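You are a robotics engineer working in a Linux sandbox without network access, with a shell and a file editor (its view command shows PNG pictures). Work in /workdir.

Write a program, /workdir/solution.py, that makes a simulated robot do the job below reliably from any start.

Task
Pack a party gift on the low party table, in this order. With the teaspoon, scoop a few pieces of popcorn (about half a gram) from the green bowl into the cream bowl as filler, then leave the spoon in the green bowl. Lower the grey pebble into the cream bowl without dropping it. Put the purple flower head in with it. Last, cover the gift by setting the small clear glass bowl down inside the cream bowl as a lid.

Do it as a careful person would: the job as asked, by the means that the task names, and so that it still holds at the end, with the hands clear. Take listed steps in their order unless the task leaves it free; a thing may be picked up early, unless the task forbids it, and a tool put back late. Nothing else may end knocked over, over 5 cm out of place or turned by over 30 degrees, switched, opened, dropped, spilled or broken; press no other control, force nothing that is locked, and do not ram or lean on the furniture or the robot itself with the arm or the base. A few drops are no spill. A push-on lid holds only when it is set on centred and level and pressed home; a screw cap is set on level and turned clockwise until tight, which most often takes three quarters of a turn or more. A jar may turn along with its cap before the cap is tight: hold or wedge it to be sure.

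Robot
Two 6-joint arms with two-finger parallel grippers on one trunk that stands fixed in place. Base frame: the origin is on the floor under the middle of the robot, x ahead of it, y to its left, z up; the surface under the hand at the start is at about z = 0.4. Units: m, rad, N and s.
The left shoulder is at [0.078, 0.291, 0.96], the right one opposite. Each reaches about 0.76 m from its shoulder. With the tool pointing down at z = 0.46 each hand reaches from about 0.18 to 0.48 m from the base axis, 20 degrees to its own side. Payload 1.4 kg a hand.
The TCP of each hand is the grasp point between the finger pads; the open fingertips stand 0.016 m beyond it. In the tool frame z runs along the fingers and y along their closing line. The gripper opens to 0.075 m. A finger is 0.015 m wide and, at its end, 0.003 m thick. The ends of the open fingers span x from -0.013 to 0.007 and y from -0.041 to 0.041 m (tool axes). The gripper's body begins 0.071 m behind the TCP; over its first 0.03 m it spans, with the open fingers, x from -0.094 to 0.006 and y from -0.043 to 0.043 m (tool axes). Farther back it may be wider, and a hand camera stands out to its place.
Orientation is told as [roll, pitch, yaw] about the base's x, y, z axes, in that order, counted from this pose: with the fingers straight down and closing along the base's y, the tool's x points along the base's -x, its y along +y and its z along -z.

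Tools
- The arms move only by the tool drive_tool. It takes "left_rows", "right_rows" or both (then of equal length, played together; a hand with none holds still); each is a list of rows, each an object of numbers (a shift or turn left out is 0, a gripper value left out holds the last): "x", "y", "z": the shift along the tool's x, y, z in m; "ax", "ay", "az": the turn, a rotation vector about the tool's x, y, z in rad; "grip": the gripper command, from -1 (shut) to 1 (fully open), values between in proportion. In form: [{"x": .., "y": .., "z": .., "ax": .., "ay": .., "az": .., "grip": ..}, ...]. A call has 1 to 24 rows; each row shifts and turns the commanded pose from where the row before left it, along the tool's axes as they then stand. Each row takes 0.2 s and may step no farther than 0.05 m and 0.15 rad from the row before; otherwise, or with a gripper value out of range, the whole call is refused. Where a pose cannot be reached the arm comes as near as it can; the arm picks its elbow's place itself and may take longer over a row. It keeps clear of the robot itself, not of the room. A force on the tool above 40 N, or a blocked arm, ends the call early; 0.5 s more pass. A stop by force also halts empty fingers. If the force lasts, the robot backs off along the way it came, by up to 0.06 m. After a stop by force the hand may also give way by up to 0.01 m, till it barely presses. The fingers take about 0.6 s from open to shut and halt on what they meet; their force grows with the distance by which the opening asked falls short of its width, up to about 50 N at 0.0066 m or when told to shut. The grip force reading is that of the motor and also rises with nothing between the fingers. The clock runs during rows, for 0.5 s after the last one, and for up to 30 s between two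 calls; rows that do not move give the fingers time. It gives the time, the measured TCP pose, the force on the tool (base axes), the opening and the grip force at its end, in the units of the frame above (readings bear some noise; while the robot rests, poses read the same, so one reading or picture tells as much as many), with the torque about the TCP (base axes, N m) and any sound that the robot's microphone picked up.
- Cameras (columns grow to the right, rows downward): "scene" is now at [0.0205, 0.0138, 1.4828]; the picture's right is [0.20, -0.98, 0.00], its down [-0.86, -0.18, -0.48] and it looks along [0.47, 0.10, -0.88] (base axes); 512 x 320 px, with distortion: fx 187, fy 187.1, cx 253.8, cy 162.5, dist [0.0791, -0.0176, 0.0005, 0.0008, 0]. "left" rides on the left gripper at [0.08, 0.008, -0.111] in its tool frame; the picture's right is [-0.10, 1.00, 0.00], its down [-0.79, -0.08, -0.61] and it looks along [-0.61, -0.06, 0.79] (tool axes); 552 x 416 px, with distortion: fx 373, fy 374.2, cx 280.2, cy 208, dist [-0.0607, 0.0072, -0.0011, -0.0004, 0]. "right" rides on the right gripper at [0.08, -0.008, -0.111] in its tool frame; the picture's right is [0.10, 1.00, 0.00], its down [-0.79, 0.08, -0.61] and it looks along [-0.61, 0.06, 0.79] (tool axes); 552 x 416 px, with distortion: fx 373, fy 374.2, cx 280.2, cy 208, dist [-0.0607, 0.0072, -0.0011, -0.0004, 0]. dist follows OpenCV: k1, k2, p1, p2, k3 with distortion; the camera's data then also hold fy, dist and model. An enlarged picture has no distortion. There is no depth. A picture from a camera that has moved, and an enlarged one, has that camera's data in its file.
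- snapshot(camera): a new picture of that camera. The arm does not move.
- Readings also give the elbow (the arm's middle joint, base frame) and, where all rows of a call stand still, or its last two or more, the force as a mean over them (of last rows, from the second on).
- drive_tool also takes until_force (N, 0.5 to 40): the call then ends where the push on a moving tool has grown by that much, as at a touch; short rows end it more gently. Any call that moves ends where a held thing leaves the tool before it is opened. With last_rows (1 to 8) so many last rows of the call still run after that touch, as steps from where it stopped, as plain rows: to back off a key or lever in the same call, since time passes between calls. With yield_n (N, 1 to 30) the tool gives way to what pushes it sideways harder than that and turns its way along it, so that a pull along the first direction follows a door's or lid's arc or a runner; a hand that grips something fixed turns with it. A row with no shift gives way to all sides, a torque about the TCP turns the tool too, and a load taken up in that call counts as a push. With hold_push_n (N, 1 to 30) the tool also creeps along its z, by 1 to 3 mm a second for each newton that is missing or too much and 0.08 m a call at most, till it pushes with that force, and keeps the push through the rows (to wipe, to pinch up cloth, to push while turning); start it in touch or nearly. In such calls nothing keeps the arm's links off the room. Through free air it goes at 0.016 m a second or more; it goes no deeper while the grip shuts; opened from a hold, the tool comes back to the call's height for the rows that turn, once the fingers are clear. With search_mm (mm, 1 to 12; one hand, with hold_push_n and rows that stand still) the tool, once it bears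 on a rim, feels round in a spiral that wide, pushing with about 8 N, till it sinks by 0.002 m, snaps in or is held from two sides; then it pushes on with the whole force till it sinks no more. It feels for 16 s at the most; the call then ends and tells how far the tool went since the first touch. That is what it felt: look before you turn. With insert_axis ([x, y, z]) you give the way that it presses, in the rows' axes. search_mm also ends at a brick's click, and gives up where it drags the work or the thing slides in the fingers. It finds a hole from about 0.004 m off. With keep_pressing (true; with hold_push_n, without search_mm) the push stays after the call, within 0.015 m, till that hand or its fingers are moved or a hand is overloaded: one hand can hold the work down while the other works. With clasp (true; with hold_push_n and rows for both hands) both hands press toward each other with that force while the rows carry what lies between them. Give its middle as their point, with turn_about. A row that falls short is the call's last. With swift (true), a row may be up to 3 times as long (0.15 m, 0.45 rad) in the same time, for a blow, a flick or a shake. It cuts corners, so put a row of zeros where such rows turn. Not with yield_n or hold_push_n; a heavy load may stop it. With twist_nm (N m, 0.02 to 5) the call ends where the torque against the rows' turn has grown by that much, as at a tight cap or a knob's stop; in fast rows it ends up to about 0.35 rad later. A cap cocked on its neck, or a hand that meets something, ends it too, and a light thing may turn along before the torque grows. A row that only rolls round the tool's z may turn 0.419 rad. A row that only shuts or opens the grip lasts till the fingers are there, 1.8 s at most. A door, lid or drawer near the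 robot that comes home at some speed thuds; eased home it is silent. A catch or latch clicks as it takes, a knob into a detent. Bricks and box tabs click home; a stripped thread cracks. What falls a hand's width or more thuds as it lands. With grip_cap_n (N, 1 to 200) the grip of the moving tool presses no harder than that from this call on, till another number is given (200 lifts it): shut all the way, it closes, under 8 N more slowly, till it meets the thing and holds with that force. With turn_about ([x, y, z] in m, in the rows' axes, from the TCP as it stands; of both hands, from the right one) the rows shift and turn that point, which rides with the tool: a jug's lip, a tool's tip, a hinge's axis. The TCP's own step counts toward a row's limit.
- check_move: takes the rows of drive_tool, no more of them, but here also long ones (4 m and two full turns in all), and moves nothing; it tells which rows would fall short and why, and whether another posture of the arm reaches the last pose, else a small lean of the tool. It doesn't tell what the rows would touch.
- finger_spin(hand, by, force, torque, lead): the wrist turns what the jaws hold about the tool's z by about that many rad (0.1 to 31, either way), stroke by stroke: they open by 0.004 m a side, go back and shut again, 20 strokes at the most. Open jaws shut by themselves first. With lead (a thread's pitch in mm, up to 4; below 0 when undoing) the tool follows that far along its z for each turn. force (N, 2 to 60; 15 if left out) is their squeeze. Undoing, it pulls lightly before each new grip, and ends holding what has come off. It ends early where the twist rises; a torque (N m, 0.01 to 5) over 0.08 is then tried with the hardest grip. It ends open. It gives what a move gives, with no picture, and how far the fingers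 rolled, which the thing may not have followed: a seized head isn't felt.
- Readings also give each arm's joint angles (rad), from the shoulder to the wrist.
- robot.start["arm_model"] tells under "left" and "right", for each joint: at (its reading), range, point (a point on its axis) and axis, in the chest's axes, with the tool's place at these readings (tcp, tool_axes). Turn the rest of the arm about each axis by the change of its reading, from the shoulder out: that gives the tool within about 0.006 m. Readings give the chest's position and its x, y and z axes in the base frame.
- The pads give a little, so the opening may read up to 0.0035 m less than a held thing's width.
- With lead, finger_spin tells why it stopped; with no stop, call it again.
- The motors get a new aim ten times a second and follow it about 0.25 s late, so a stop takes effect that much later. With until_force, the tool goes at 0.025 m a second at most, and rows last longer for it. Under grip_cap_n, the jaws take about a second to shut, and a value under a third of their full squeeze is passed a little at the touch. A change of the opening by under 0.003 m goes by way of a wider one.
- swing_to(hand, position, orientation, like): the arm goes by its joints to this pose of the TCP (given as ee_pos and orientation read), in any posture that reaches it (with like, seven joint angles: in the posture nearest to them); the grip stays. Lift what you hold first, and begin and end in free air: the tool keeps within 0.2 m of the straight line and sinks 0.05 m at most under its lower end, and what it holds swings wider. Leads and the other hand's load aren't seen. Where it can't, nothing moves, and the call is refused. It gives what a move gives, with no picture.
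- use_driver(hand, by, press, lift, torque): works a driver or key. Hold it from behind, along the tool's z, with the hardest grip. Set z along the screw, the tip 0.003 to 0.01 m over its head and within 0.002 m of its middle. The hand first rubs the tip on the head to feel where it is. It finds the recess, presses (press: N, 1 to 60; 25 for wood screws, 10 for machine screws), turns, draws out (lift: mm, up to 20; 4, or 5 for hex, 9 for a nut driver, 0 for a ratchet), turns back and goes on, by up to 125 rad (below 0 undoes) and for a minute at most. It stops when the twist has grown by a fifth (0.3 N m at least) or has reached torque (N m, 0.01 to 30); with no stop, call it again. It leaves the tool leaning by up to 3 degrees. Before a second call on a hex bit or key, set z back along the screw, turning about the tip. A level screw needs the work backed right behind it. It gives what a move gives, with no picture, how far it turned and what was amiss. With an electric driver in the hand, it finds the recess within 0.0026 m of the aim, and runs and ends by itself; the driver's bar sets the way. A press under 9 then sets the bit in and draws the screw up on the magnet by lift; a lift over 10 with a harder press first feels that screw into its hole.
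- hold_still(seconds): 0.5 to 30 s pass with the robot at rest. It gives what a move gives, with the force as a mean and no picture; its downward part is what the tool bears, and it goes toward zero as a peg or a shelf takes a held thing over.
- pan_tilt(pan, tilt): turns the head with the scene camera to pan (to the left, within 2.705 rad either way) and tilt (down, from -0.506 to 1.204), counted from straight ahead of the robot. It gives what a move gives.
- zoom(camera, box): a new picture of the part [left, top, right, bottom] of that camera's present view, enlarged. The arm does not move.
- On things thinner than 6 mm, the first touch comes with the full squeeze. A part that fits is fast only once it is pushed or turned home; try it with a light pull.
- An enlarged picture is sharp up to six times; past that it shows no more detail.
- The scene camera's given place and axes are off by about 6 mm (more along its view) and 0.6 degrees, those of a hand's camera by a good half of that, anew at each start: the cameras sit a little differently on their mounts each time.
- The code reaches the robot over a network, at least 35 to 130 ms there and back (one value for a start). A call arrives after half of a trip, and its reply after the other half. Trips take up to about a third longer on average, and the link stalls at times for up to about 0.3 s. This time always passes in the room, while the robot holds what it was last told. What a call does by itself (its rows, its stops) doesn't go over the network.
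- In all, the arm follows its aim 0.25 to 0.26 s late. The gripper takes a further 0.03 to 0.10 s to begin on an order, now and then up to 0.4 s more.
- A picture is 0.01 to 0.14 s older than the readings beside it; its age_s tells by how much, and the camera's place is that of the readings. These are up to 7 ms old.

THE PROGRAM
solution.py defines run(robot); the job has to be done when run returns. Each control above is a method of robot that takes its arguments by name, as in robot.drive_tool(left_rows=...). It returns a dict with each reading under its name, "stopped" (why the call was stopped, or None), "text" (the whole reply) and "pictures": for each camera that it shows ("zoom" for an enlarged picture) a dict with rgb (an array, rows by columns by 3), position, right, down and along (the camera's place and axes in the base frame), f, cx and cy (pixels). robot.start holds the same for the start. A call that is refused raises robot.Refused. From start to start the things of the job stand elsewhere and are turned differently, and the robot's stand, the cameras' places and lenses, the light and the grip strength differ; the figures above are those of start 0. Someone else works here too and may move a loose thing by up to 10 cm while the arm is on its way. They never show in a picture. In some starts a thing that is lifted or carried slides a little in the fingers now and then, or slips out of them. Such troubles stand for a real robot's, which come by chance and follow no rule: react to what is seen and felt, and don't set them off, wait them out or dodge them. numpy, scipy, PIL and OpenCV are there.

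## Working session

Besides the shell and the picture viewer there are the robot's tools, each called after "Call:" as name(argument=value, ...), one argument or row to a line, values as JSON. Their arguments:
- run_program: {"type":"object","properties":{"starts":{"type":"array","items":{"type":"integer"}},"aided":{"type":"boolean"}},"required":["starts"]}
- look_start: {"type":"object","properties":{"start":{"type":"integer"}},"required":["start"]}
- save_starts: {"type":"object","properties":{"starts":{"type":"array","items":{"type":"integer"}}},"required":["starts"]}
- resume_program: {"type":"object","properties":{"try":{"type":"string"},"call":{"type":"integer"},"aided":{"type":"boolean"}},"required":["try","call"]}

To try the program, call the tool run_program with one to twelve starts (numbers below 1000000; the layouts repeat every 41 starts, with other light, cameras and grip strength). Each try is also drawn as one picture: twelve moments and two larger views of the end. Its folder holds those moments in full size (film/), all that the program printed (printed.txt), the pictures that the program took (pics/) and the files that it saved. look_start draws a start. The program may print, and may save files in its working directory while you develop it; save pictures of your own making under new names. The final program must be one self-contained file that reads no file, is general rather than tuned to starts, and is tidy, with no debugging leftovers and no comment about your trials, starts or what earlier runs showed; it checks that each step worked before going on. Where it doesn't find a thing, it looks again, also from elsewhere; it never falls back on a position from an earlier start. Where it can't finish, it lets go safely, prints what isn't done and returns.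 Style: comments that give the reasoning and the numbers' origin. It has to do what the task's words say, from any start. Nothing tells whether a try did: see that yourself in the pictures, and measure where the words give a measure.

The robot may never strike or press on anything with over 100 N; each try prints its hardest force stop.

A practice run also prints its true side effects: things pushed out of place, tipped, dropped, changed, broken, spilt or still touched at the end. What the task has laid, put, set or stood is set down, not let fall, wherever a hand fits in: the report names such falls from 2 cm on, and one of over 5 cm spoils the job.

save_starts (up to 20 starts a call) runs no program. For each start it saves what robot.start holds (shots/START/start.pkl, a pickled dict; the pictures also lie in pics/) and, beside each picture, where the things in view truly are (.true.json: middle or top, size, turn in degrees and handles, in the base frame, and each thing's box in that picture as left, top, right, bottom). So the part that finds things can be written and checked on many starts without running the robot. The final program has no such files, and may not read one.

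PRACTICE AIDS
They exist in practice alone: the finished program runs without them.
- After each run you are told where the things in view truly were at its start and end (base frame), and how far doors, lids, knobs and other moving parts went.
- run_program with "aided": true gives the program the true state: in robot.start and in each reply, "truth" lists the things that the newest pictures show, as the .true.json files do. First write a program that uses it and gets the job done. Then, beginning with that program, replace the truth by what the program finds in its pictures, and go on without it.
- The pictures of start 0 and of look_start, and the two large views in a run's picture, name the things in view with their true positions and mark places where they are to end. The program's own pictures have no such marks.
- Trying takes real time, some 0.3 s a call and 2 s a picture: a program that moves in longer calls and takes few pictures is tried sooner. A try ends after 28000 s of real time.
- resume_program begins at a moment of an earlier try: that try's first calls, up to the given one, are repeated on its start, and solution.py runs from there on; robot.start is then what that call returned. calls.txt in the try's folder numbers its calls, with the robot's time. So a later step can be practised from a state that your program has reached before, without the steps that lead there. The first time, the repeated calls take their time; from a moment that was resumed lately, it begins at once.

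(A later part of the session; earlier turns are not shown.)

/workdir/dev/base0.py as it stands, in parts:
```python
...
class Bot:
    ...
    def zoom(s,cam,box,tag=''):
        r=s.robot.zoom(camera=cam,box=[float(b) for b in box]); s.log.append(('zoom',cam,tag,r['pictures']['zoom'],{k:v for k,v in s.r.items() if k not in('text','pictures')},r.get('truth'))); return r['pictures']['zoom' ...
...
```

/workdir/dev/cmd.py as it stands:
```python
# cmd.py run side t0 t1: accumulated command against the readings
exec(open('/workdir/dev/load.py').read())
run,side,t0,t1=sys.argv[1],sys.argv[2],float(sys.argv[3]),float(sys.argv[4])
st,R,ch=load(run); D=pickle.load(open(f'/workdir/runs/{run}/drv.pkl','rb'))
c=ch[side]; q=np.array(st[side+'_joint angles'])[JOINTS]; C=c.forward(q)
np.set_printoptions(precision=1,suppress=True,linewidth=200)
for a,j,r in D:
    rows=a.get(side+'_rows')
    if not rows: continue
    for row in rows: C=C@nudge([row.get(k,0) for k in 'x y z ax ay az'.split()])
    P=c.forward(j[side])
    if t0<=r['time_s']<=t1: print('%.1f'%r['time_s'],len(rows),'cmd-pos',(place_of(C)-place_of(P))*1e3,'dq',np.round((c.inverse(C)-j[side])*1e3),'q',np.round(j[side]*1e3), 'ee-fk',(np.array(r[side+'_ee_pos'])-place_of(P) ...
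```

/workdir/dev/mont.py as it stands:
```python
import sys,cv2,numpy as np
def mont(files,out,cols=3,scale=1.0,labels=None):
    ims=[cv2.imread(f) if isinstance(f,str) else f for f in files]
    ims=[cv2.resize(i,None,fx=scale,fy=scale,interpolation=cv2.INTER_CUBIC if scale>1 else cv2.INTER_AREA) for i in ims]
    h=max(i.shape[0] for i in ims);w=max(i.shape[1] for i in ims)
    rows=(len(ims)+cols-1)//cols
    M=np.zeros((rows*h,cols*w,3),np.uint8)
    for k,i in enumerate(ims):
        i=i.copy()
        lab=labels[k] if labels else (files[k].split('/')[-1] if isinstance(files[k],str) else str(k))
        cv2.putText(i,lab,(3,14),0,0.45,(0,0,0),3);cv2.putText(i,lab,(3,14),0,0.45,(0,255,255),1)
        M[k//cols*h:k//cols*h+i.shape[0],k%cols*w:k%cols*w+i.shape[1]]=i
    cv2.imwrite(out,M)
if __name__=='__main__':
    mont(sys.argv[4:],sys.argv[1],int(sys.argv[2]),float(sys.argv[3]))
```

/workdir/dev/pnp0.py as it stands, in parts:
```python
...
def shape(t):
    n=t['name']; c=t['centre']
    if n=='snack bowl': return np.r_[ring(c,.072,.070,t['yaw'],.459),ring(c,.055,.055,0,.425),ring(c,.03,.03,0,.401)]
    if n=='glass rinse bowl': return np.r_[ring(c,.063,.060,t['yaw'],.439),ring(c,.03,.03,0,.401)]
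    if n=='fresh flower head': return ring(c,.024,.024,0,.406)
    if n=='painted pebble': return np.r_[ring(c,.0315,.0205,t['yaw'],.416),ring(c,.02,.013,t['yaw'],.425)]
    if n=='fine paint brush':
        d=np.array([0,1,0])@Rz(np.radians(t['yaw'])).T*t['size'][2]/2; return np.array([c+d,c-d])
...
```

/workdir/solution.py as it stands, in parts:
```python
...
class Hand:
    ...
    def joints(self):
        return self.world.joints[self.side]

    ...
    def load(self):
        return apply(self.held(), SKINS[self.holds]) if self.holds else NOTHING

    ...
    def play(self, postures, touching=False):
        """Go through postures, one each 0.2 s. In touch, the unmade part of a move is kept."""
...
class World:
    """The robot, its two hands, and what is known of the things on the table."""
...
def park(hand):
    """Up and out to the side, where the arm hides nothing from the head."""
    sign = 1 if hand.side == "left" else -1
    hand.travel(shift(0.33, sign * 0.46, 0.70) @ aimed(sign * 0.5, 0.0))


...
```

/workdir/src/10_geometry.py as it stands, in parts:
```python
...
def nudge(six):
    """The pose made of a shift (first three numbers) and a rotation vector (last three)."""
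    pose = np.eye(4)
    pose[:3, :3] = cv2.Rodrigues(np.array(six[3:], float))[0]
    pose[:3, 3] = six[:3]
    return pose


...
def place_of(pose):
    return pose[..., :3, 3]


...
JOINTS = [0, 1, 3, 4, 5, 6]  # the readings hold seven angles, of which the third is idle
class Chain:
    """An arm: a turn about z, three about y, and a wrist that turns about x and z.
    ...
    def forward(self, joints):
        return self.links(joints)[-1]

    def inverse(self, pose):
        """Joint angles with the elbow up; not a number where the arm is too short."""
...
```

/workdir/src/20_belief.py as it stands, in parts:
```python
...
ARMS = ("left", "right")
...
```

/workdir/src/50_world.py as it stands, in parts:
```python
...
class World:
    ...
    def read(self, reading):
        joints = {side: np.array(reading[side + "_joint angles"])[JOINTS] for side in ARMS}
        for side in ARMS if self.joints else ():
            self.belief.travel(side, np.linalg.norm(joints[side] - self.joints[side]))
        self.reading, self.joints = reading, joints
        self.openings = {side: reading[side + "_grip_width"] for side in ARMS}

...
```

```bash
cd /workdir; sed -n '/FUMBLE flower/,/>> set_lid/p' runs/035_start129429/log.txt | grep -v "learn [gc]\|>> has_fl\|PIC" | cut -c1-170 | sed -n '4,14p;38,90p'
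```

```text
 375.4 l grip 0 cap 4 -> 0.0 38.2
 375.4 >> over_cream
 375.4 >> flower_place
 375.4 PLAN flower r 30 tilt 0 z 33 [ 7.8 29.  32.5]
 380.2 l   n20 at [486.4  25.7 509.1] err [ 0.8 -2.7  3.2] dq [  5  -8   8 -11   3  -6] F [-5.6  4.3  8. ] w 0.0
 380.2 TROUBLE over_cream the left arm halted: the flower has slipped out
 380.2 TROUBLE put_flower the left arm halted: the flower has slipped out
 380.2 >> recover
 383.1 l grip 0 cap 4 -> 0.0 38.6
 383.1 >> put_flower
 387.3 l   n18 at [324.5 461.3 696.4] err [-5.2  1.1 -3.6] dq [ -8   4  16 -18   5  -4] F [ 3.9  1.9 -3. ] w 0.0
 418.3 l T n1 at [488.4 293.  421.5] err [ 0.3 -0.7  0.1] dq [ 2  0 -2  0  2  7] F [-2.7 -0.2  3.4] w 68.0
 419.1 l T n1 at [487.8 293.9 419.3] err [-0.4  0.2 -0.2] dq [0 0 0 0 2 7] F [-2.3  0.   4.4] w 68.0
 419.9 l T n1 at [487.9 294.  417.1] err [-0.2  0.3 -0.4] dq [ 0  1 -2  1  2  7] F [-4.9 -0.8  8. ] w 68.0
 420.7 l T n1 at [488.4 294.2 414.9] err [ 0.3  0.5 -0.6] dq [-1  3 -7  4  2  7] F [-3.4  0.3  4.3] w 68.0
 421.5 l T n1 at [488.8 294.  414.7] err [0.7 0.3 1.1] dq [-1 -3 -6 14  0  7] F [-4.6  0.   6.9] w 68.0
 422.3 l T n1 at [488.  294.  413.9] err [-0.1  0.3  2.2] dq [-1 -8 -3 25  0  7] F [-3.5 -1.3  8.4] w 68.0
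 423.1 l T n1 at [488.7 294.1 414. ] err [0.6 0.5 4.1] dq [ -1 -15   1  31   1   7] F [-4.3  0.9 10.1] w 68.0
 423.1 TOUCH True tip -3.3 
 423.9 l   n1 at [489.1 295.4 415.5] err [ 0.4  1.3 -0.5] dq [-3  3 -7  5  0  2] F [ 4.4  0.9 -7.1] w 68.0
 426.1 l grip 0 cap 4 -> 47.5 6.6
 427.3 l   n3 at [484.6 295.8 423.1] err [-3.6 -0.3 -2.3] dq [ 0  4  3 -2  1  5] F [ 3.5  0.2 -5.7] w 47.5
 427.3 >> over_cream
 427.3 >> flower_place
 427.3 PLAN flower r 30 tilt 24 z 37 [ 7.8 29.  37.7]
 432.5 l   n22 at [486.  26. 522.] err [ 0.2 -1.6  2.8] dq [  3 -14  24 -20   0  -5] F [-7.9  5.9  7.7] w 47.5
 432.5 >> has_stayed cream bowl
 433.6 >> flower_place
 433.6 PLAN flower r 30 tilt 24 z 38 [15.  26.  38.2]
 435.9 l   n7 at [485.   21.6 519.1] err [ 2.7 -0.7  2.1] dq [-1 -1 -5  0  3  5] F [ 0.5 -0.8  0.7] w 47.5
 438.3 l   n9 at [491.8  51.2 468.7] err [-2.7  1.8 -1.7] dq [ -1  -9  29 -18  -4  -1] F [-8.3  4.6  8.5] w 47.5
 439.7 l   n3 at [495.8  49.6 469. ] err [ 1.3 -0.4 -1.5] dq [  0  26 -53  33   2   3] F [ 6.  -3.4 -4.8] w 47.5
 440.7 l   n2 at [488.6  54.7 465.6] err [-6.   4.8 -5. ] dq [ -1  -3  29 -11   0  -6] F [ 1.7 -1.2 -2.6] w 47.5
 442.7 l   n7 at [500.9  45.4 477.1] err [ 6.1 -4.6  7.1] dq [  0  -8 -15   9  -1   1] F [-7.   4.1  6.1] w 47.5
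 444.4 l   n6 at [523.2  30.4 488.6] err [ 28.  -19.2  35. ] dq [  2 -69   8 -18   7   3] F [-15.5  11.1  20.6] w 47.5
 444.4 TROUBLE put_flower the left arm fell short
 444.4 >> recover
 447.3 l grip 0 cap 4 -> 47.5 6.6
 448.7 l   n4 at [499.7  48.7 506.8] err [-21.9  16.6 -33.5] dq [ -3  73 -24  25  -1  -4] F [ 3.2 -3.1 -3.4] w 47.5
 448.7 >> put_flower
 452.8 l   n17 at [326.3 461.6 697.2] err [-3.9  2.2 -3.1] dq [ -5  11  -1   0  10 -10] F [ 2.6  1.3 -4.3] w 47.5
 452.8 >> popcorn_in_cream
 452.8 COUNT popcorn_in_cream 5
 452.8 >> over_cream
 452.8 >> flower_place
 452.8 PLAN flower r 30 tilt 24 z 38 [15.  26.  38.2]
 460.7 l   n30 at [484.6  21.4 521.7] err [ 0.9 -3.   4.9] dq [  2 -14   8   1  -4   4] F [-5.   3.3  5.2] w 47.5
 460.7 >> has_stayed cream bowl
 461.7 >> flower_place
 461.7 PLAN flower r 30 tilt 24 z 38 [15.  26.  38.4]
 463.7 l   n3 at [483.9  27.2 515.7] err [ 0.6  1.2 -1.1] dq [-2  5 -7  3  1 -2] F [-7.   6.7  7.8] w 47.5
 465.9 l   n8 at [495.3  52.  469.4] err [ 1.6  1.5 -0.9] dq [-3  6 -9  0  3 -2] F [-9.   5.   7.4] w 47.5
 467.2 l   n4 at [509.2  39.6 474.1] err [ 14.6 -11.5  19.8] dq [  3 -43   9  -5   0   0] F [-9.7  6.7 12.3] w 47.5
 467.2 >> let_go
 468.2 l grip 58 cap 200 -> 57.2 0.1
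 470.8 l   n10 at [490.5  49.2 505.9] err [-15.5   9.9 -23.2] dq [  1  52 -17  13  -2  -3] F [ 6.6 -4.4 -8.3] w 57.2
 474.8 l   n17 at [329.3 458.1 702.6] err [-1.  -0.7  2.4] dq [ -3 -15  16  -8  -6   5] F [ 3.6  1.1 -2.3] w 57.2
 474.8 >> set_lid
```

```bash
cd /workdir; grep -n " 53[0-9]\.\| 54[0-4]\." runs/035_start38/calls.txt; python3 dev/cmd.py 035_start38 left 530 545; sed -n '/FUMBLE flower/,$p' runs/035_start38/log.txt | grep -B1 "fell short" | cut -c1-150; python3 - <<'E'
import pickle
D=pickle.load(open('/workdir/runs/035_start38/drv.pkl','rb'))
rows=[a['left_rows'] for a,j,r in D if 540.5<r['time_s']<541.5][0]
open('/workdir/solution.py','w').write(f'''import numpy as np
ROWS={rows!r}
def run(robot):
    for row in ROWS:
        r=robot.drive_tool(left_rows=[row,{{}}])
        print(r["left_ee_pos"],r["left_ft_force"],r["left_torque"],r["left_joint angles"],r["left_elbow"])
    print(r["text"])
    print(robot.check_move(left_rows=[{{"z":0.001}}])["text"][:400])
    robot.snapshot(camera="left"); robot.snapshot(camera="scene"); robot.zoom(camera="scene",box=[170,90,330,190])
''')
E
```

```text
344:344 530.4 s drive_tool
345:345 531.5 s hold_still
346:346 531.6 s snapshot
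347:347 533.3 s drive_tool
348:348 535.8 s drive_tool
349:349 536.8 s drive_tool
350:350 538.1 s drive_tool
351:351 539.3 s drive_tool
352:352 541.0 s drive_tool
353:353 543.1 s hold_still
354:354 543.9 s drive_tool
530.4 24 cmd-pos [-1.4  0.2 -2.9] dq [  1.  11. -12.   5.   2.   5.] q [ 529. 1756.  696.  394. 1656.  552.] ee-fk [0.1 0.3 0.4]
533.3 3 cmd-pos [-3.4 -0.5 -4.2] dq [  4.  15. -14.   7.   0.   4.] q [ 552. 1752.  691.  387. 1642.  560.] ee-fk [-0.5  1.  -0.5]
535.8 9 cmd-pos [-1.   1.  -2.6] dq [  0.  12. -16.   9.   3.   4.] q [ 604. 1874.  667.  300. 1663.  604.] ee-fk [-0.3  0.4 -0.2]
536.8 2 cmd-pos [ 4.  -1.5  5.2] dq [ -3. -16.  13.  -6.  -4.   2.] q [ 597. 1874.  649.  314. 1658.  606.] ee-fk [-0.8  0.5 -0.3]
538.1 3 cmd-pos [ 6.3 -6.1  8.1] dq [  2. -19.   7.  -8.  -4.  -3.] q [ 599. 1873.  675.  295. 1658.  602.] ee-fk [-0.   0.1  0.1]
539.3 3 cmd-pos [ 5.4 -5.   7.1] dq [  1. -12.  -7.   4.  -4.  -0.] q [ 600. 1862.  675.  295. 1658.  609.] ee-fk [-1.2  0.3 -0.5]
541.0 5 cmd-pos [-29.1  21.4 -36.7] dq [ -3.  92. -39.  26.  -1.  -5.] q [ 597. 1909.  510.  351. 1655.  602.] ee-fk [-0.2 -0.4  0.3]
543.9 1 cmd-pos [-35.8  26.  -46.4] dq [ -3. 102. -18.   7.  -1.  -5.] q [ 597. 1899.  489.  370. 1655.  602.] ee-fk [ 0.  -0.5  0.5]
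 541.0 l   n5 at [479.6  13.  481. ] err [ 26.1 -17.6  32.3] dq [ -1 -78  30 -20  -4  -3] F [-14.4  10.2  18.1] w 46.9
 541.0 TROUBLE put_flower the left arm fell short
--
 567.5 l   n4 at [474.1  14.8 474.4] err [ 20.9 -16.1  25.7] dq [  2 -67  34 -30  -2   2] F [-11.3   8.1  14.9] w 46.9
 567.5 TROUBLE put_flower the left arm fell short
--
 596.6 l   n4 at [476.6  14.5 476.9] err [ 23.5 -16.8  28.3] dq [  0 -67  24 -23  -3  -2] F [-13.5   9.4  17.9] w 46.9
 596.6 TROUBLE put_flower the left arm fell short
--
 619.7 l   n4 at [498.4   1.  499.8] err [ 44.6 -30.1  52.4] dq [  0 -94 -16 -12   0  -2] F [-16.9  11.   21.5] w 46.9
 619.7 TROUBLE put_flower the left arm fell short
```

Call:
resume_program(
  try="035_start38",
  call=351,
)

```text
start 38: the program ran to its end; ended at 545 s after 9 calls; force stops 0; side effects: fresh flower is still touched; picture: runs/036_start38/film.png
truly, at the start (base frame, m): teaspoon middle [0.465, -0.293, 0.407], turned -110.0 degrees; snack bowl middle [0.442, -0.128, 0.431], turned -177.0 degrees; snack bowl middle [0.494, 0.041, 0.431], turned -2.0 degrees; painted pebble middle [0.542, 0.189, 0.416], turned 180.0 degrees; fresh flower head middle [0.522, 0.323, 0.406], turned 9.0 degrees; glass rinse bowl middle [0.54, 0.19, 0.42], turned 180.0 degrees; fine paint brush middle [0.442, 0.227, 0.403], turned 0.0 degrees; fine paint brush middle [0.435, 0.225, 0.403], turned 0.0 degrees; fine paint brush middle [0.428, 0.223, 0.403], turned 0.0 degrees; fine paint brush middle [0.421, 0.221, 0.403], turned -1.0 degrees; fine paint brush middle [0.413, 0.219, 0.403], turned -1.0 degrees; fine paint brush middle [0.406, 0.227, 0.403], turned -1.0 degrees; fine paint brush middle [0.399, 0.225, 0.403], turned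 -1.0 degrees; glass goblet middle [0.738, 0.049, 0.49], turned 100.0 degrees; large clay pot middle [0.817, 0.193, 0.476], turned 33.0 degrees
truly, at the end (base frame, m): teaspoon middle [0.446, -0.162, 0.444], turned 105.0 degrees; snack bowl middle [0.442, -0.128, 0.431], turned -177.0 degrees; snack bowl middle [0.499, 0.039, 0.431], turned -3.0 degrees; painted pebble middle [0.506, 0.038, 0.415], turned 129.0 degrees; fresh flower head middle [0.508, 0.007, 0.491], turned 8.0 degrees; glass rinse bowl middle [0.543, 0.189, 0.42], turned 180.0 degrees; glass goblet middle [0.738, 0.049, 0.49], turned 100.0 degrees; fine paint brush middle [0.435, 0.225, 0.403], turned 0.0 degrees; fine paint brush middle [0.442, 0.227, 0.403], turned 0.0 degrees; fine paint brush middle [0.428, 0.223, 0.403], turned 0.0 degrees; fine paint brush middle [0.421, 0.221, 0.403], turned -1.0 degrees; fine paint brush middle [0.413, 0.219, 0.403], turned -1.0 degrees; fine paint brush middle [0.406, 0.227, 0.403], turned -1.0 degrees; fine paint brush middle [0.399, 0.225, 0.403], turned -1.0 degrees; flameless candle middle [0.773, -0.116, 0.473], turned -30.0 degrees; candle switch middle [0.759, -0.142, 0.424], slid to 0.009 (shut 0.0, open 0.009)
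truly, parts that move: candle switch slides from 0 (shut) to 9 (open) mm: 9 at the start, 9 to 9 on the way, 9 at the end; flip lid turns from 0 (shut) to 150 (open) degrees: -0 at the start, -0 to -0 on the way, -0 at the end
[0.4675, 0.0073, 0.4739] [2.4, -0.8, -0.5] [0.01, -0.01, -0.04] [0.6, 1.874, 0.0, 0.654, 0.3, 1.656, 0.609] [0.284, 0.146, 0.8809]
[0.4651, 0.0096, 0.4696] [-8.5, 5.4, 6.8] [-0.03, -0.07, 0.04] [0.6, 1.894, 0.0, 0.63, 0.316, 1.655, 0.604] [0.2831, 0.1468, 0.876]
[0.4649, 0.0096, 0.4645] [-7.7, 4.6, 5.9] [-0.01, -0.07, 0.06] [0.6, 1.925, 0.0, 0.585, 0.328, 1.655, 0.604] [0.2809, 0.1489, 0.8679]
[0.4775, 0.0021, 0.4762] [-12.5, 7.4, 12.9] [-0.08, -0.04, 0.02] [0.599, 1.922, 0.0, 0.538, 0.351, 1.656, 0.602] [0.2811, 0.149, 0.869]
[0.499, -0.0117, 0.5] [-19.8, 13.2, 24.2] [-0.05, -0.03, 0.03] [0.597, 1.895, 0.0, 0.494, 0.368, 1.656, 0.602] [0.2829, 0.148, 0.876]
time_s: 544.5
left_ee_pos: [0.499, -0.0117, 0.5]
left_orientation: [-0.157, -0.361, 0.049]
left_ft_force: [-19.8, 13.2, 24.2]
left_torque: [-0.05, -0.03, 0.03]
left_grip_width: 0.0469
left_gripper_force: 6.7
left_joint angles: [0.597, 1.895, 0.0, 0.494, 0.368, 1.656, 0.602]
left_elbow: [0.2829, 0.148, 0.876]
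right_ee_pos: [0.3377, -0.4591, 0.7023]
right_orientation: [0.012, -0.031, -0.543]
right_ft_force: [1.8, -0.5, -1.4]
right_torque: [0.04, 0.03, -0.02]
right_grip_width: 0.0217
right_gripper_force: 0.0
right_joint angles: [-0.529, 0.784, 0.0, 1.962, 0.363, 1.559, 0.016]
right_elbow: [0.238, -0.404, 1.1471]
left joints allow a turn about the tool's z of: [0.175, -1.396]
chest position: [0.0001, -0.0, 0.9599]
chest axes: [[1.0, 0.0, 0.0], [0.0, 1.0, 0.0], [0.0, 0.0, 1.0]]
head pan, tilt: [0.0, 1.152]
every row is in reach
```

```bash
cd /workdir; cat src/[0-9]*.py > solution.py; ls runs/036_start38/pics | tail; python3 - <<'E'
import cv2,glob,numpy as np
fs=sorted(glob.glob('/workdir/runs/036_start38/pics/*.png'))[-3:]
ims=[cv2.imread(f) for f in fs]; print(fs,[i.shape for i in ims])
H=480; cv2.imwrite('/tmp/m.png',np.hstack([cv2.resize(i,(i.shape[1]*H//i.shape[0],H)) for i in ims]))
E
```

```text
404_left.json
404_left.png
405_scene.json
405_scene.png
406_zoom.json
406_zoom.png
['/workdir/runs/036_start38/pics/404_left.png', '/workdir/runs/036_start38/pics/405_scene.png', '/workdir/runs/036_start38/pics/406_zoom.png'] [(416, 552, 3), (320, 512, 3), (320, 512, 3)]
```

View /tmp/m.png

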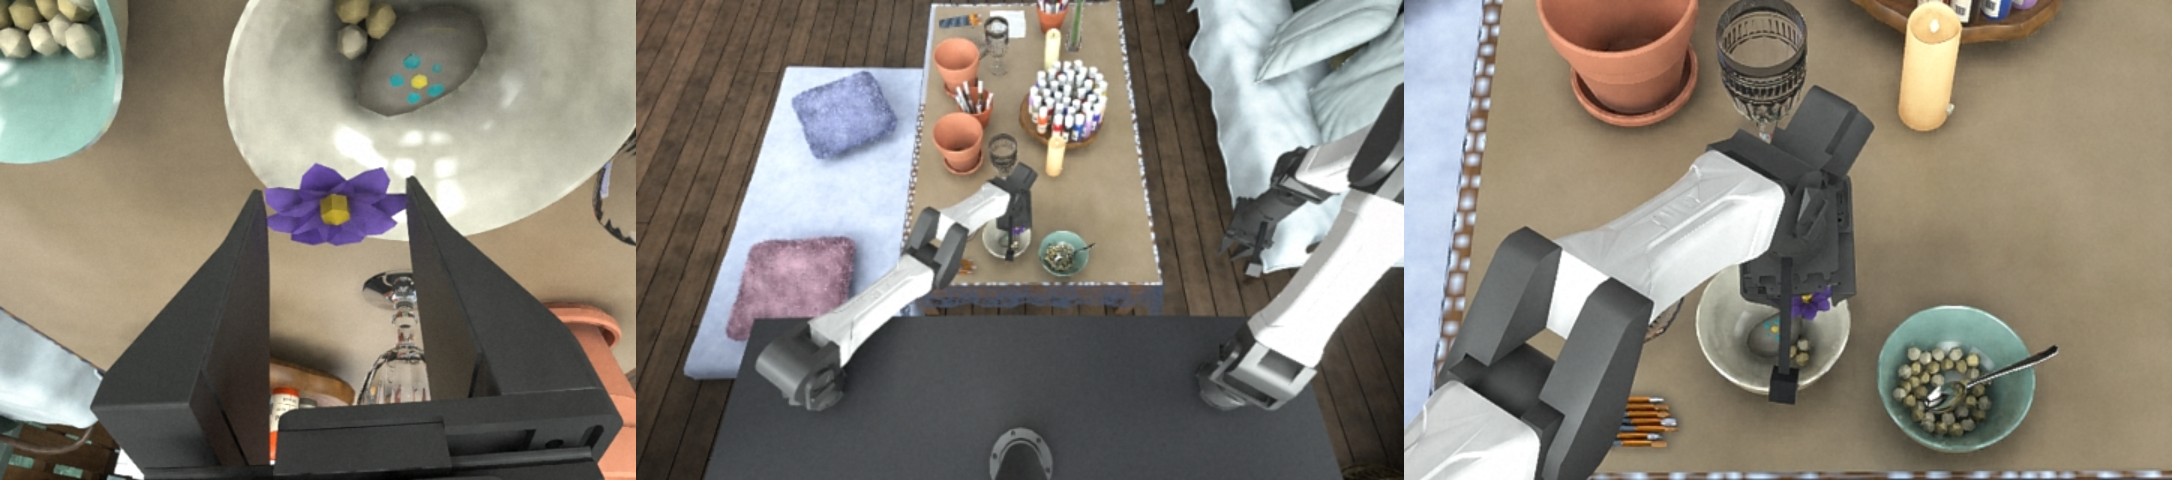

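View /workdir/runs/036_start38/film.png

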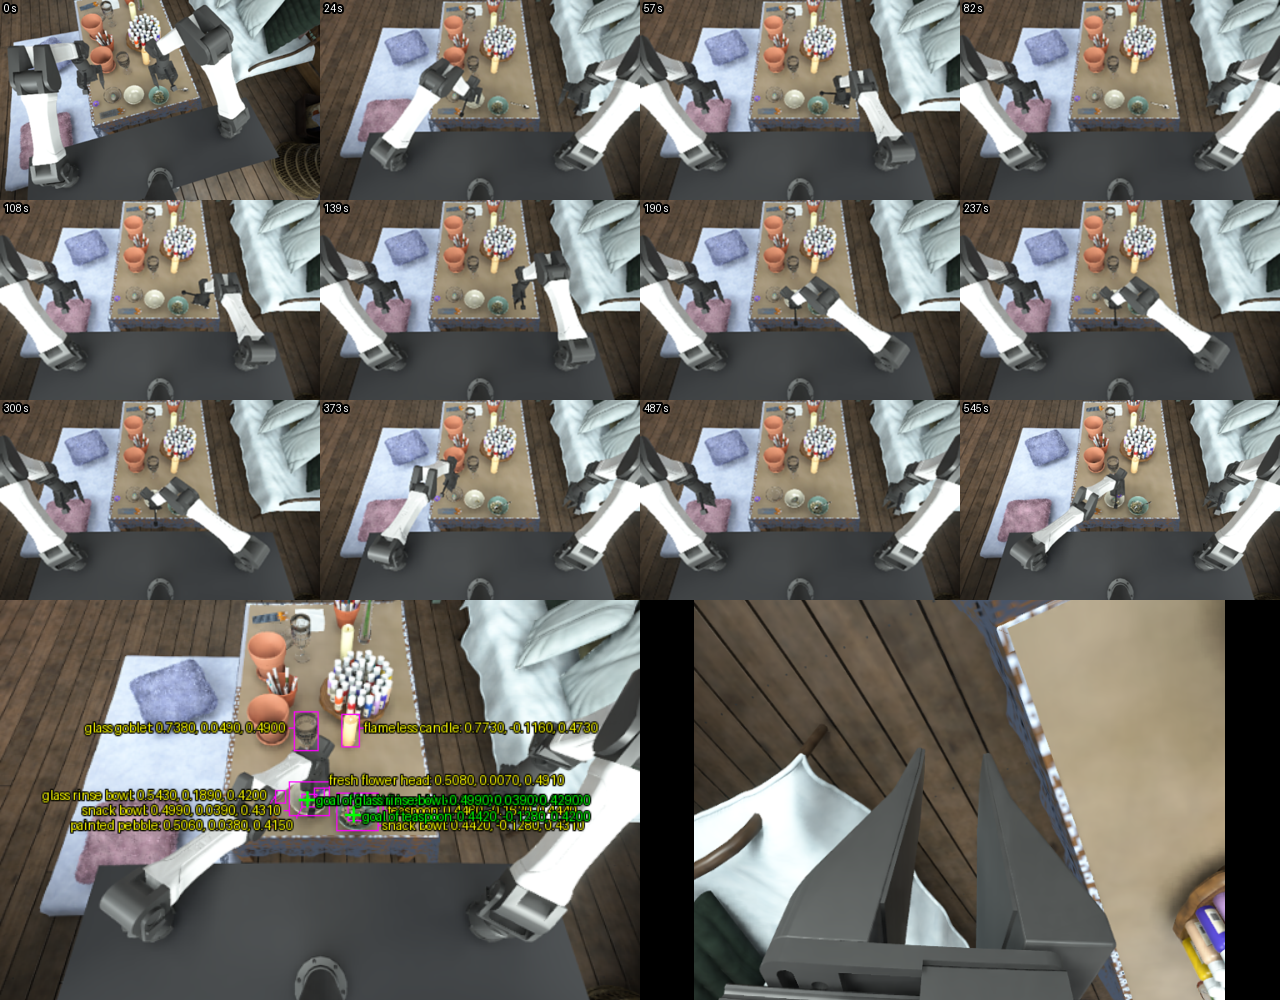

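```bash
cd /workdir; cat > /tmp/a.py <<'E'
exec(open('/workdir/dev/load.py').read())
rows_=[]
for run in sorted(glob.glob('/workdir/runs/03[0345]_*')):
    st=pickle.load(open(run+'/log.pkl','rb'))[0]; ch={s:Chain(st,s) for s in ARMS}; D=pickle.load(open(run+'/drv.pkl','rb'))
    for side in ARMS:
        c=ch[side]; q=np.array(st[side+'_joint angles'])[JOINTS]; C=c.forward(q)
        for a,j,r in D:
            rows=a.get(side+'_rows')
            if not rows: continue
            for row in rows: C=C@nudge([row.get(k,0) for k in 'x y z ax ay az'.split()])
            P=c.forward(j[side])
            if r['stopped']: C=P
            rows_.append((run[-15:],side,r['time_s'],j[side],c.inverse(C)-j[side],place_of(C)-place_of(P),np.array(r[side+'_ft_force']),place_of(P)))
pickle.dump(rows_,open('/tmp/rows.pkl','wb'))
np.set_printoptions(precision=0,suppress=True,linewidth=200)
for run,side,t,q,dq,dp,F,p in rows_:
    if dq[1]>0.034 and dp[2]<-0.011 and '82349' not in run and '82265' not in run: print(run,side[0],'%.0f'%t,q*1e3,'dq',dq*1e3,'F',F,'p',p*1e3)
E
python3 /tmp/a.py | head -50
```

```text
/033_start82055 l 339 [  297.  1923.   503.   513.  1580. -1787.] dq [ -4.  41. -23.   0.   0.  -9.] F [-10.   2.  10.] p [581. 187. 490.]
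/033_start82055 l 364 [  297.  1923.   504.   503.  1580. -1792.] dq [ -6.  42. -27.   2.   1.  -2.] F [-10.   4.  10.] p [583. 186. 491.]
/033_start82097 r 696 [  16. 1869. 1004.  105. 1382. -789.] dq [ -0.  39. -18. -37.   3.   1.] F [-1.  0.  1.] p [ 464. -293.  417.]
/033_start82097 r 770 [  35. 1888.  934.  119. 1728.  618.] dq [  4.  44. -40.  -2.   0.   3.] F [-4.  0.  8.] p [ 478. -286.  420.]
/033_start82097 r 785 [  21. 2030.  614.  482. 1573.  635.] dq [  4.  49. -44.  19.  -6.   1.] F [ 6.  0. -0.] p [ 454. -266.  416.]
/033_start82097 r 919 [   -7.  1963.   796.   162.  1100. -1112.] dq [ 13.  45. -43.  -9.   7.  18.] F [-6. -1.  9.] p [ 505. -263.  416.]
/033_start82097 r 920 [   -5.  1970.   777.   166.  1103. -1112.] dq [ 11.  38. -24. -13.   4.  18.] F [-4. -1.  6.] p [ 509. -263.  416.]
/033_start82391 l 194 [ 276. 1843. 1211. -419. 1691.  243.] dq [  5.  35.  -1. -26.  -1.  -3.] F [-6.  2. 10.] p [481. 191. 419.]
/033_start82391 l 248 [ -37. 2000.  803. -251. 1548.   -7.] dq [ -1.  37.   2. -37.   2.  -3.] F [-13.   0.  19.] p [555. 315. 415.]
034_start129429 l 174 [ 489. 1969.  639.  -98. 1129. -630.] dq [ -2.  47. -17.   1. -11.   2.] F [-7.  3. 10.] p [523.  -0. 466.]
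034_start129429 l 175 [ 487. 1967.  634.  -96. 1126. -630.] dq [  0.  49. -12.  -1.  -8.   2.] F [-9.  5. 13.] p [526.  -1. 469.]
035_start129429 l 316 [ 660. 1988.  667. -202. 1850.  398.] dq [ -3.  35.  -5. -24.   1.   1.] F [-8.  7. 14.] p [512. -14. 455.]
035_start129429 l 444 [ 595. 1915.  511.  267. 1553. -984.] dq [ -3.  87. -22.  24.  -1.   1.] F [-16.  11.  21.] p [540.  16. 498.]
035_start129429 l 447 [ 593. 1915.  508.  279. 1553. -984.] dq [ -1.  87. -19.  12.  -1.   1.] F [-13.   9.  18.] p [539.  18. 498.]
035_start129429 l 467 [ 597. 1927.  539.  267. 1538. -983.] dq [  2.  61. -38.  23.  -3.  -6.] F [-10.   7.  12.] p [525.  22. 483.]
035_start129429 l 468 [ 599. 1927.  517.  278. 1538. -984.] dq [ -0.  61. -16.  12.  -3.  -5.] F [-3.  2.  7.] p [529.  17. 488.]
uns/035_start37 l 472 [ 431. 1876. 1232. -609. 1822.  349.] dq [  9.  34. -30.  18.  -0.   9.] F [-4.  1.  9.] p [480. 136. 422.]
uns/035_start37 l 473 [ 433. 1883. 1216. -602. 1827.  347.] dq [  7.  36. -26.  14.  -5.  11.] F [-8.  2. 14.] p [482. 135. 421.]
uns/035_start37 l 584 [  86. 1862. 1110. -283. 1574.   -2.] dq [  6.  36. -27.  10.   5.   6.] F [-4. -0.  5.] p [497. 263. 418.]
uns/035_start37 l 585 [  86. 1868. 1091. -253. 1573.   -2.] dq [  6.  39. -20. -17.   6.   6.] F [-6.  0. 12.] p [496. 263. 416.]
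uns/035_start37 l 645 [  87. 1862. 1114. -283. 1569.   -2.] dq [  6.  40. -27.  -2.  -6.   8.] F [-8.  1. 12.] p [495. 262. 417.]
uns/035_start37 l 646 [  86. 1866. 1101. -265. 1566.   -2.] dq [  7.  46. -27. -17.  -3.   8.] F [-6.  2. 13.] p [495. 262. 416.]
uns/035_start37 l 683 [ 147. 1847. 1555. -894. 1562.    2.] dq [ 10.  34. -29.  19.   5.  15.] F [-2.  1. 10.] p [431. 243. 416.]
uns/035_start37 r 155 [-141. 1798.  422.  665. 1566.   14.] dq [  2. 112. -23.  18.   1.  -1.] F [-20.   3.  19.] p [ 582. -373.  557.]
uns/035_start37 r 168 [-197. 1740. 1101. -225. 1293. -508.] dq [  -1.  102. -152.   -4.  -12.   -4.] F [-8.  2.  9.] p [ 552. -373.  473.]
uns/035_start37 r 172 [-215. 1836. 1031. -236. 1285. -520.] dq [  -1.  122. -200.   11.  -11.   -2.] F [-4.  2.  5.] p [ 537. -378.  444.]
uns/035_start37 r 173 [-206. 1962.  812. -150. 1286. -515.] dq [   8.  177. -322.   86.    4.   12.] F [-8.  1. 10.] p [ 548. -376.  425.]
uns/035_start37 r 174 [-206. 1974.  792. -141. 1286. -515.] dq [   8.  191. -350.   99.    4.   12.] F [-5.  1.  6.] p [ 548. -376.  423.]
uns/035_start37 r 175 [-206. 1983.  773. -129. 1288. -508.] dq [   8.  217. -397.  117.    2.    5.] F [ 2. -2.  0.] p [ 549. -376.  422.]
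uns/035_start37 r 182 [ -281.  1916.   855.   387.  1052. -1730.] dq [   6.  140. -251.   40.   -4.    2.] F [-2.  1.  2.] p [ 472. -372.  424.]
uns/035_start37 r 183 [ -281.  1923.   841.   389.  1052. -1730.] dq [   6.  151. -267.   51.   -4.    2.] F [-4.  3.  6.] p [ 474. -373.  423.]
uns/035_start37 r 183 [ -281.  1936.   820.   398.  1052. -1730.] dq [   6.  158. -281.   56.   -4.    2.] F [-6.  3.  7.] p [ 474. -373.  421.]
uns/035_start37 r 184 [ -281.  1951.   798.   405.  1052. -1730.] dq [   6.  164. -297.   66.   -4.    2.] F [-6.  3.  7.] p [ 474. -373.  419.]
uns/035_start37 r 185 [ -283.  1963.   777.   414.  1052. -1730.] dq [   8.  178. -322.   78.   -4.    2.] F [-7.  4.  7.] p [ 475. -374.  417.]
uns/035_start37 r 186 [ -283.  1969.   764.   422.  1052. -1731.] dq [   8.  203. -368.   97.   -4.    3.] F [-8.  3.  8.] p [ 475. -374.  417.]
uns/035_start37 r 187 [ -283.  1972.   768.   408.  1052. -1730.] dq [   8.  200. -372.  111.   -4.    2.] F [0. 1. 2.] p [ 475. -374.  415.]
uns/035_start37 r 195 [-143. 1583. 1140.  344. 1578.   14.] dq [  7.  70. -78. -53.   2.   0.] F [-3.  1.  4.] p [ 468. -360.  515.]
uns/035_start37 r 196 [-141. 1585. 1138.  344. 1578.   14.] dq [  5.  68. -76. -53.   2.   0.] F [-0. -0.  2.] p [ 468. -359.  514.]
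uns/035_start37 r 200 [-141. 1587. 1136.  346. 1578.   14.] dq [  5.  66. -74. -55.   2.   0.] F [-4.  0.  2.] p [ 468. -359.  514.]
uns/035_start37 r 205 [  -9. 1707. 1124.  274. 1831. 1717.] dq [   2.   90. -133.  -13.   12.    1.] F [-8. -0.  7.] p [ 488. -305.  464.]
uns/035_start37 r 208 [  -7. 1714. 1105.  293. 1833. 1721.] dq [  -0.   83. -114.  -32.   10.   -3.] F [1. 0. 0.] p [ 489. -304.  464.]
uns/035_start37 r 209 [   3. 1808.  990.  319. 1833. 1735.] dq [   4.  111. -176.    9.   14.    1.] F [-6.  0.  7.] p [ 488. -300.  442.]
uns/035_start37 r 211 [  -3. 1901.  880.  337. 1833. 1728.] dq [  -5.  146. -260.   53.   14.  -12.] F [-5.  2.  5.] p [ 485. -303.  421.]
uns/035_start37 r 212 [  -3. 1915.  853.  349. 1833. 1728.] dq [  -5.  149. -262.   53.   14.  -12.] F [-6.  0.  6.] p [ 486. -303.  419.]
uns/035_start37 r 213 [  -3. 1918.  846.  354. 1833. 1728.] dq [  -5.  165. -287.   61.   14.  -12.] F [-6.  1.  6.] p [ 487. -303.  419.]
uns/035_start37 r 214 [  -3. 1925.  829.  367. 1833. 1728.] dq [  -5.  178. -306.   64.   14.  -12.] F [-7.  1. 10.] p [ 487. -303.  419.]
uns/035_start37 r 219 [ -54. 1689. 1164.  251. 1925. 1676.] dq [  -2.   87. -131.  -17.    8.  -11.] F [-6.  1.  7.] p [ 481. -340.  466.]
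uns/035_start37 r 222 [ -58. 1810. 1005.  305. 1925. 1679.] dq [  -1.  108. -174.    5.   10.    2.] F [-5.  0.  6.] p [ 480. -341.  440.]
uns/035_start37 r 224 [ -70. 1901.  890.  323. 1929. 1672.] dq [  -3.  133. -231.   34.    8.  -10.] F [-6.  1.  6.] p [ 479. -347.  420.]
uns/035_start37 r 225 [ -70. 1911.  874.  330. 1929. 1672.] dq [  -3.  139. -241.   38.    8.  -10.] F [-7. -0.  7.] p [ 479. -347.  419.]
```

```bash
cd /workdir; cat > /tmp/a.py <<'E'
import pickle,numpy as np,re,glob,collections
np.set_printoptions(precision=0,suppress=True,linewidth=200)
R=pickle.load(open('/tmp/rows.pkl','rb')); out=[]
tags={}
def tag(run,t):
    if run not in tags:
        f=glob.glob('/workdir/runs/*'+run.split('/')[-1])[-1]; tags[run]=[(float(l.split()[0]),l.split()[2]) for l in open(f+'/log.txt') if ' >> ' in l and l.split()[2] not in('has_stayed','flower_place','look_at_hold','seat','over_cream','flatten_spoon')]
    return [n for s,n in tags[run] if s<t-0.05][-1]
for run,side,t,q,dq,dp,F,p in R:
    if '82349' in run or '82265' in run or (run.endswith('start37') and side=='right' and t>156): continue
    s=np.array([0.07,0.3 if side=='left' else -0.3,0.96]); r=p-s; r/=np.linalg.norm(r); up=np.array([0,0,1])-r[2]*r; up/=np.linalg.norm(up)
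    out.append((q[2],-dp@up*1e3,-F@r,run,side,t,q,p))
E_=np.array([o[:3] for o in out])
for a,b in zip([.4,.5,.55,.6,.65,.7,.75,.8,.9,1.1],[.5,.55,.6,.65,.7,.75,.8,.9,1.1,3]):
    m=(E_[:,0]>=a)&(E_[:,0]<b); print(a,b,m.sum(),'tang',np.percentile(E_[m,1],[5,50,90,99,100]),'Frad',np.percentile(E_[m,2],[5,50,90,100]))
low=collections.defaultdict(lambda:(9,))
for o in out:
    if o[0]<0.62:
        k=(o[3][-10:],o[4][0],tag(o[3],o[5])); low[k]=min(low[k],(round(o[0],2),round(o[1]),round(o[2]),round(o[6][1],2),round(o[6][3],2),round(o[7][2],3)))
for k,v in sorted(low.items(),key=lambda kv:kv[1])[:60]: print(*k,*v)
E
python3 /tmp/a.py
```

```text
0.4 0.5 22 tang [-0.  5. 66. 82. 84.] Frad [-6.  9. 29. 38.]
0.5 0.55 39 tang [-2.  6. 48. 56. 56.] Frad [ 2. 10. 24. 28.]
0.55 0.6 61 tang [-3.  3.  8. 18. 24.] Frad [-6.  7. 13. 15.]
0.6 0.65 165 tang [-8.  4. 10. 27. 29.] Frad [-5.  7. 13. 28.]
0.65 0.7 217 tang [-7.  4.  9. 18. 26.] Frad [-6.  7. 13. 19.]
0.7 0.75 237 tang [-8.  5.  9. 12. 22.] Frad [-4.  7. 13. 19.]
0.75 0.8 389 tang [-10.   5.   9.  12.  13.] Frad [-9.  7. 12. 17.]
0.8 0.9 778 tang [-11.   5.   9.  15.  19.] Frad [-8.  7. 12. 31.]
0.9 1.1 1392 tang [-11.   5.   9.  14.  17.] Frad [-8.  6. 11. 25.]
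1.1 3 5936 tang [-13.   2.   7.  14.  21.] Frad [-7.  3.  7. 22.]
35_start37 r inspect 0.42 12 10 1.88 0.66 0.515
tart533008 r pinch_spoon 0.44 0 -5 1.89 0.86 0.514
tart127701 l rake_flower 0.45 5 -6 1.98 0.54 0.469
start82097 r inspect 0.46 11 4 1.86 0.82 0.522
35_start38 l recover 0.46 20 -6 1.88 0.39 0.517
tart127413 l inspect 0.47 1 12 1.8 0.82 0.547
tart533008 l rake_flower 0.47 2 3 1.96 0.65 0.472
35_start38 l popcorn_in_cream 0.47 78 29 1.89 0.35 0.509
35_start38 l set_down 0.48 0 9 1.89 0.4 0.504
tart130005 l rake_flower 0.48 4 -2 1.96 0.64 0.469
tart533008 r inspect 0.48 11 3 1.86 0.84 0.522
tart128853 l inspect 0.49 1 11 1.81 0.79 0.536
tart129717 r pinch_spoon 0.49 6 -6 1.85 0.61 0.517
start82097 r pinch_spoon 0.5 1 2 1.85 0.8 0.516
tart697012 l rake_flower 0.5 4 9 1.96 0.48 0.472
start82055 l rake_flower 0.5 17 14 1.92 0.5 0.491
start82139 l inspect 0.51 4 9 1.8 0.88 0.543
35_start38 l search 0.51 51 25 1.91 0.35 0.49
tart129429 l recover 0.51 55 24 1.92 0.28 0.498
tart129429 l search 0.51 56 28 1.92 0.27 0.498
start82223 l rake_flower 0.52 2 7 1.94 0.57 0.472
start82475 l search 0.52 5 8 1.84 0.52 0.512
start82475 l inspect 0.52 5 10 1.85 0.52 0.511
tart129429 l inspect 0.52 8 13 1.69 0.75 0.585
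tart129429 l let_go 0.52 38 8 1.93 0.28 0.488
tart129429 r pinch_spoon 0.53 4 10 1.84 0.73 0.515
tart129429 l calibrate 0.53 9 12 1.62 0.91 0.618
tart128565 l let_go 0.54 3 3 1.97 0.43 0.45
tart129717 l let_go 0.54 12 8 2.02 0.3 0.433
tart129429 l popcorn_in_cream 0.54 30 17 1.93 0.27 0.483
tart128565 r inspect 0.55 -1 10 1.84 0.74 0.512
tart779013 l inspect 0.55 3 -3 1.81 0.71 0.523
tart128565 l inspect 0.55 3 7 1.97 0.42 0.45
tart129429 r inspect 0.55 4 6 1.83 0.71 0.514
tart127701 l inspect 0.55 6 -1 1.74 0.68 0.554
tart128565 r pinch_spoon 0.56 -4 -3 1.84 0.73 0.509
tart128277 l inspect 0.56 -1 2 1.75 0.78 0.548
start82475 l rake_flower 0.56 2 2 1.95 0.38 0.462
tart130005 l inspect 0.56 3 4 2.05 0.14 0.422
start82139 r pour 0.56 5 -8 1.83 0.74 0.511
tart127701 r pinch_spoon 0.56 5 0 1.82 0.57 0.515
tart129717 r inspect 0.56 5 11 1.82 0.57 0.517
tart129717 l inspect 0.56 6 11 2.02 0.29 0.429
tart127701 r inspect 0.56 6 12 1.82 0.56 0.516
tart128853 l let_go 0.56 13 9 2.0 0.3 0.444
tart697012 l inspect 0.57 7 5 1.73 0.69 0.553
tart129717 l rake_flower 0.58 3 -3 1.9 0.56 0.475
start41000 l inspect 0.58 6 4 1.75 0.7 0.543
start41000 r inspect 0.58 8 13 1.8 0.64 0.52
start41000 r pinch_spoon 0.59 3 -3 1.8 0.63 0.517
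start82307 l inspect 0.6 1 -1 1.67 0.8 0.578
35_start37 r pinch_spoon 0.6 2 -5 1.81 0.59 0.511
tart127115 l let_go 0.6 5 0 1.94 0.42 0.451
start82517 l inspect 0.6 5 4 1.67 0.9 0.582
start82181 l inspect 0.6 5 6 1.75 0.69 0.539
tart127115 l inspect 0.6 5 8 1.94 0.42 0.451
start82097 l inspect 0.6 6 8 1.79 0.66 0.52
tart205004 r pinch_spoon 0.6 24 2 2.0 0.48 0.427
tart130005 l let_go 0.61 -8 -1 2.04 0.09 0.416
tart129141 l rake_flower 0.61 -6 4 1.93 0.43 0.461
```

```bash
cd /workdir; cat > dev/exp12.py <<'E'


def sweep(world):
    for h in world.hands.values(): park(h)
    hand = world.hands["left"]; c = hand.chain
    for yaw, q2, q4, q5, q6 in ((0.6, 1.6, 0.3, 1.658, 0.6), (0.6, 1.83, 0.3, 1.658, 0.6), (0.6, 1.83, -0.1, 1.658, 0.6), (0.6, 1.7, 0.8, 1.658, 0.6), (-0.6, 1.93, 0.3, 1.658, 0.6), (-0.6, 1.93, -0.2, 1.658, 0.6), (-0.6, 1.6, -0.2, 1.57, 0), (-0.6, 2.0, 0.3, 1.57, 0)):
        q = np.array([yaw, q2, 0.8, q4, q5, q6]); top = q - [0, 0.3, 0, 0, 0, 0]; up = hand.joints.copy(); up[1] = min(up[1], top[1])
        try:
            hand.play(np.r_[np.linspace(hand.joints, up, 4)[1:], np.linspace(up, top, 12)[1:], np.linspace(top, q, 6)[1:]])
            out = []
            for q3 in np.arange(0.76, 0.39, -0.04):
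                q[2] = q3; hand.play(np.linspace(hand.aim, q, 3)[1:], touching=True)
                out.append('%d/%d/%.0f' % (*((q - hand.joints)[1:3] * 1e3), np.linalg.norm(world.reading['left_ft_force'])))
                if np.linalg.norm(world.reading['left_ft_force']) > 26: break
            print(yaw, q2, q4, ' '.join(out))
            q[2] = 0.8; hand.play(np.linspace(hand.aim, q, 5)[1:], touching=True)
        except Trouble as e: print(yaw, q2, q4, ' '.join(out), str(e)[:80])
    park(hand)
def run(robot): sweep(World(robot))
E
cat src/[0-9]*.py dev/exp12.py > solution.py
```

```text
(no output)
```

Call:
run_program(
  starts=[38],
)

```text
start 38: the program ran to its end; ended at 134 s after 85 calls; force stops 5, the hardest at 40 N; side effects: none; picture: runs/037_start38/film.png
truly, at the start (base frame, m): teaspoon middle [0.465, -0.293, 0.407], turned -110.0 degrees; snack bowl middle [0.442, -0.128, 0.431], turned -177.0 degrees; snack bowl middle [0.494, 0.041, 0.431], turned -2.0 degrees; painted pebble middle [0.542, 0.189, 0.416], turned 180.0 degrees; fresh flower head middle [0.522, 0.323, 0.406], turned 9.0 degrees; glass rinse bowl middle [0.54, 0.19, 0.42], turned 180.0 degrees; fine paint brush middle [0.442, 0.227, 0.403], turned 0.0 degrees; fine paint brush middle [0.435, 0.225, 0.403], turned 0.0 degrees; fine paint brush middle [0.428, 0.223, 0.403], turned 0.0 degrees; fine paint brush middle [0.421, 0.221, 0.403], turned -1.0 degrees; fine paint brush middle [0.413, 0.219, 0.403], turned -1.0 degrees; fine paint brush middle [0.406, 0.227, 0.403], turned -1.0 degrees; fine paint brush middle [0.399, 0.225, 0.403], turned -1.0 degrees; glass goblet middle [0.738, 0.049, 0.49], turned 100.0 degrees; large clay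 pot middle [0.817, 0.193, 0.476], turned 33.0 degrees
truly, at the end (base frame, m): teaspoon middle [0.465, -0.293, 0.407], turned -110.0 degrees; snack bowl middle [0.442, -0.128, 0.431], turned -177.0 degrees; snack bowl middle [0.493, 0.042, 0.431], turned -3.0 degrees; painted pebble middle [0.542, 0.189, 0.416], turned 180.0 degrees; fresh flower head middle [0.522, 0.323, 0.406], turned 9.0 degrees; glass rinse bowl middle [0.54, 0.19, 0.42], turned 180.0 degrees; fine paint brush middle [0.399, 0.225, 0.403], turned -1.0 degrees; fine paint brush middle [0.406, 0.227, 0.403], turned -1.0 degrees; fine paint brush middle [0.413, 0.219, 0.403], turned -1.0 degrees; fine paint brush middle [0.421, 0.221, 0.403], turned -1.0 degrees; fine paint brush middle [0.428, 0.223, 0.403], turned 0.0 degrees; fine paint brush middle [0.435, 0.225, 0.403], turned 0.0 degrees; fine paint brush middle [0.442, 0.227, 0.403], turned 0.0 degrees
truly, parts that move: flip lid turns from 0 (shut) to 150 (open) degrees: -0 at the start, -0 to -0 on the way, -0 at the end; flip lid turns from 0 (shut) to 150 (open) degrees: -0 at the start, -0 to -0 on the way, -0 at the end; flip lid turns from 0 (shut) to 150 (open) degrees: -0 at the start, -0 to -0 on the way, -0 at the end; flip lid turns from 0 (shut) to 150 (open) degrees: -0 at the start, -0 to -0 on the way, -0 at the end; candle switch slides from 0 (shut) to 9 (open) mm: 9 at the start, 9 to 9 on the way, 9 at the end; flip lid turns from 0 (shut) to 150 (open) degrees: -0 at the start, -0 to -0 on the way, -0 at the end; flip lid turns from 0 (shut) to 150 (open) degrees: -0 at the start, -0 to -0 on the way, -0 at the end
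0.6 1.6 0.3 -6/22/13 7/18/5 10/26/6 15/9/3 10/16/11 15/14/3 3/41/14 the left arm halted: stopped in row 2 (left hand): the force on the tool passed 
0.6 1.83 0.3 -2/15/9 0/11/2 1/18/2 -14/37/8 -38/72/5 -26/56/14 -22/29/36
0.6 1.83 -0.1 6/-27/6 1/-20/10 8/-16/10 6/-25/12 4/-23/2 8/-37/16 8/-39/15 3/-31/14 20/-40/14 10/-56/9
0.6 1.7 0.8 -9/11/10 -14/13/9 -10/0/2 -9/-8/1 -3/-21/10 2/-11/9 -5/8/13 -2/16/12 the left arm halted: stopped in row 2 (left hand): the force on the tool passed 
-0.6 1.93 0.3 0/-3/8 10/29/9 14/14/15 10/25/13 8/42/12 12/48/14 32/39/17 the left arm halted: stopped in row 2 (left hand): the force on the tool passed 
-0.6 1.93 -0.2 0/15/12 4/35/10 6/30/16 -2/28/11 6/4/15 0/27/7 16/2/12 56/23/23 the left arm halted: stopped in row 2 (left hand): the force on the tool passed 
-0.6 1.6 -0.2 3/11/13 1/18/6 -10/44/1 -10/40/17 -18/56/15 -34/83/1 the left arm halted: stopped in row 2 (left hand): the force on the tool passed 
-0.6 2.0 0.3 -4/-1/7 18/-11/13 26/-30/2 32/-6/6 36/-21/7 42/-32/10 58/-32/18 66/-38/3 108/-19/24 104/-56/6
```

```bash
cd /workdir; cat src/[0-9]*.py > solution.py
```

```text
(no output)
```

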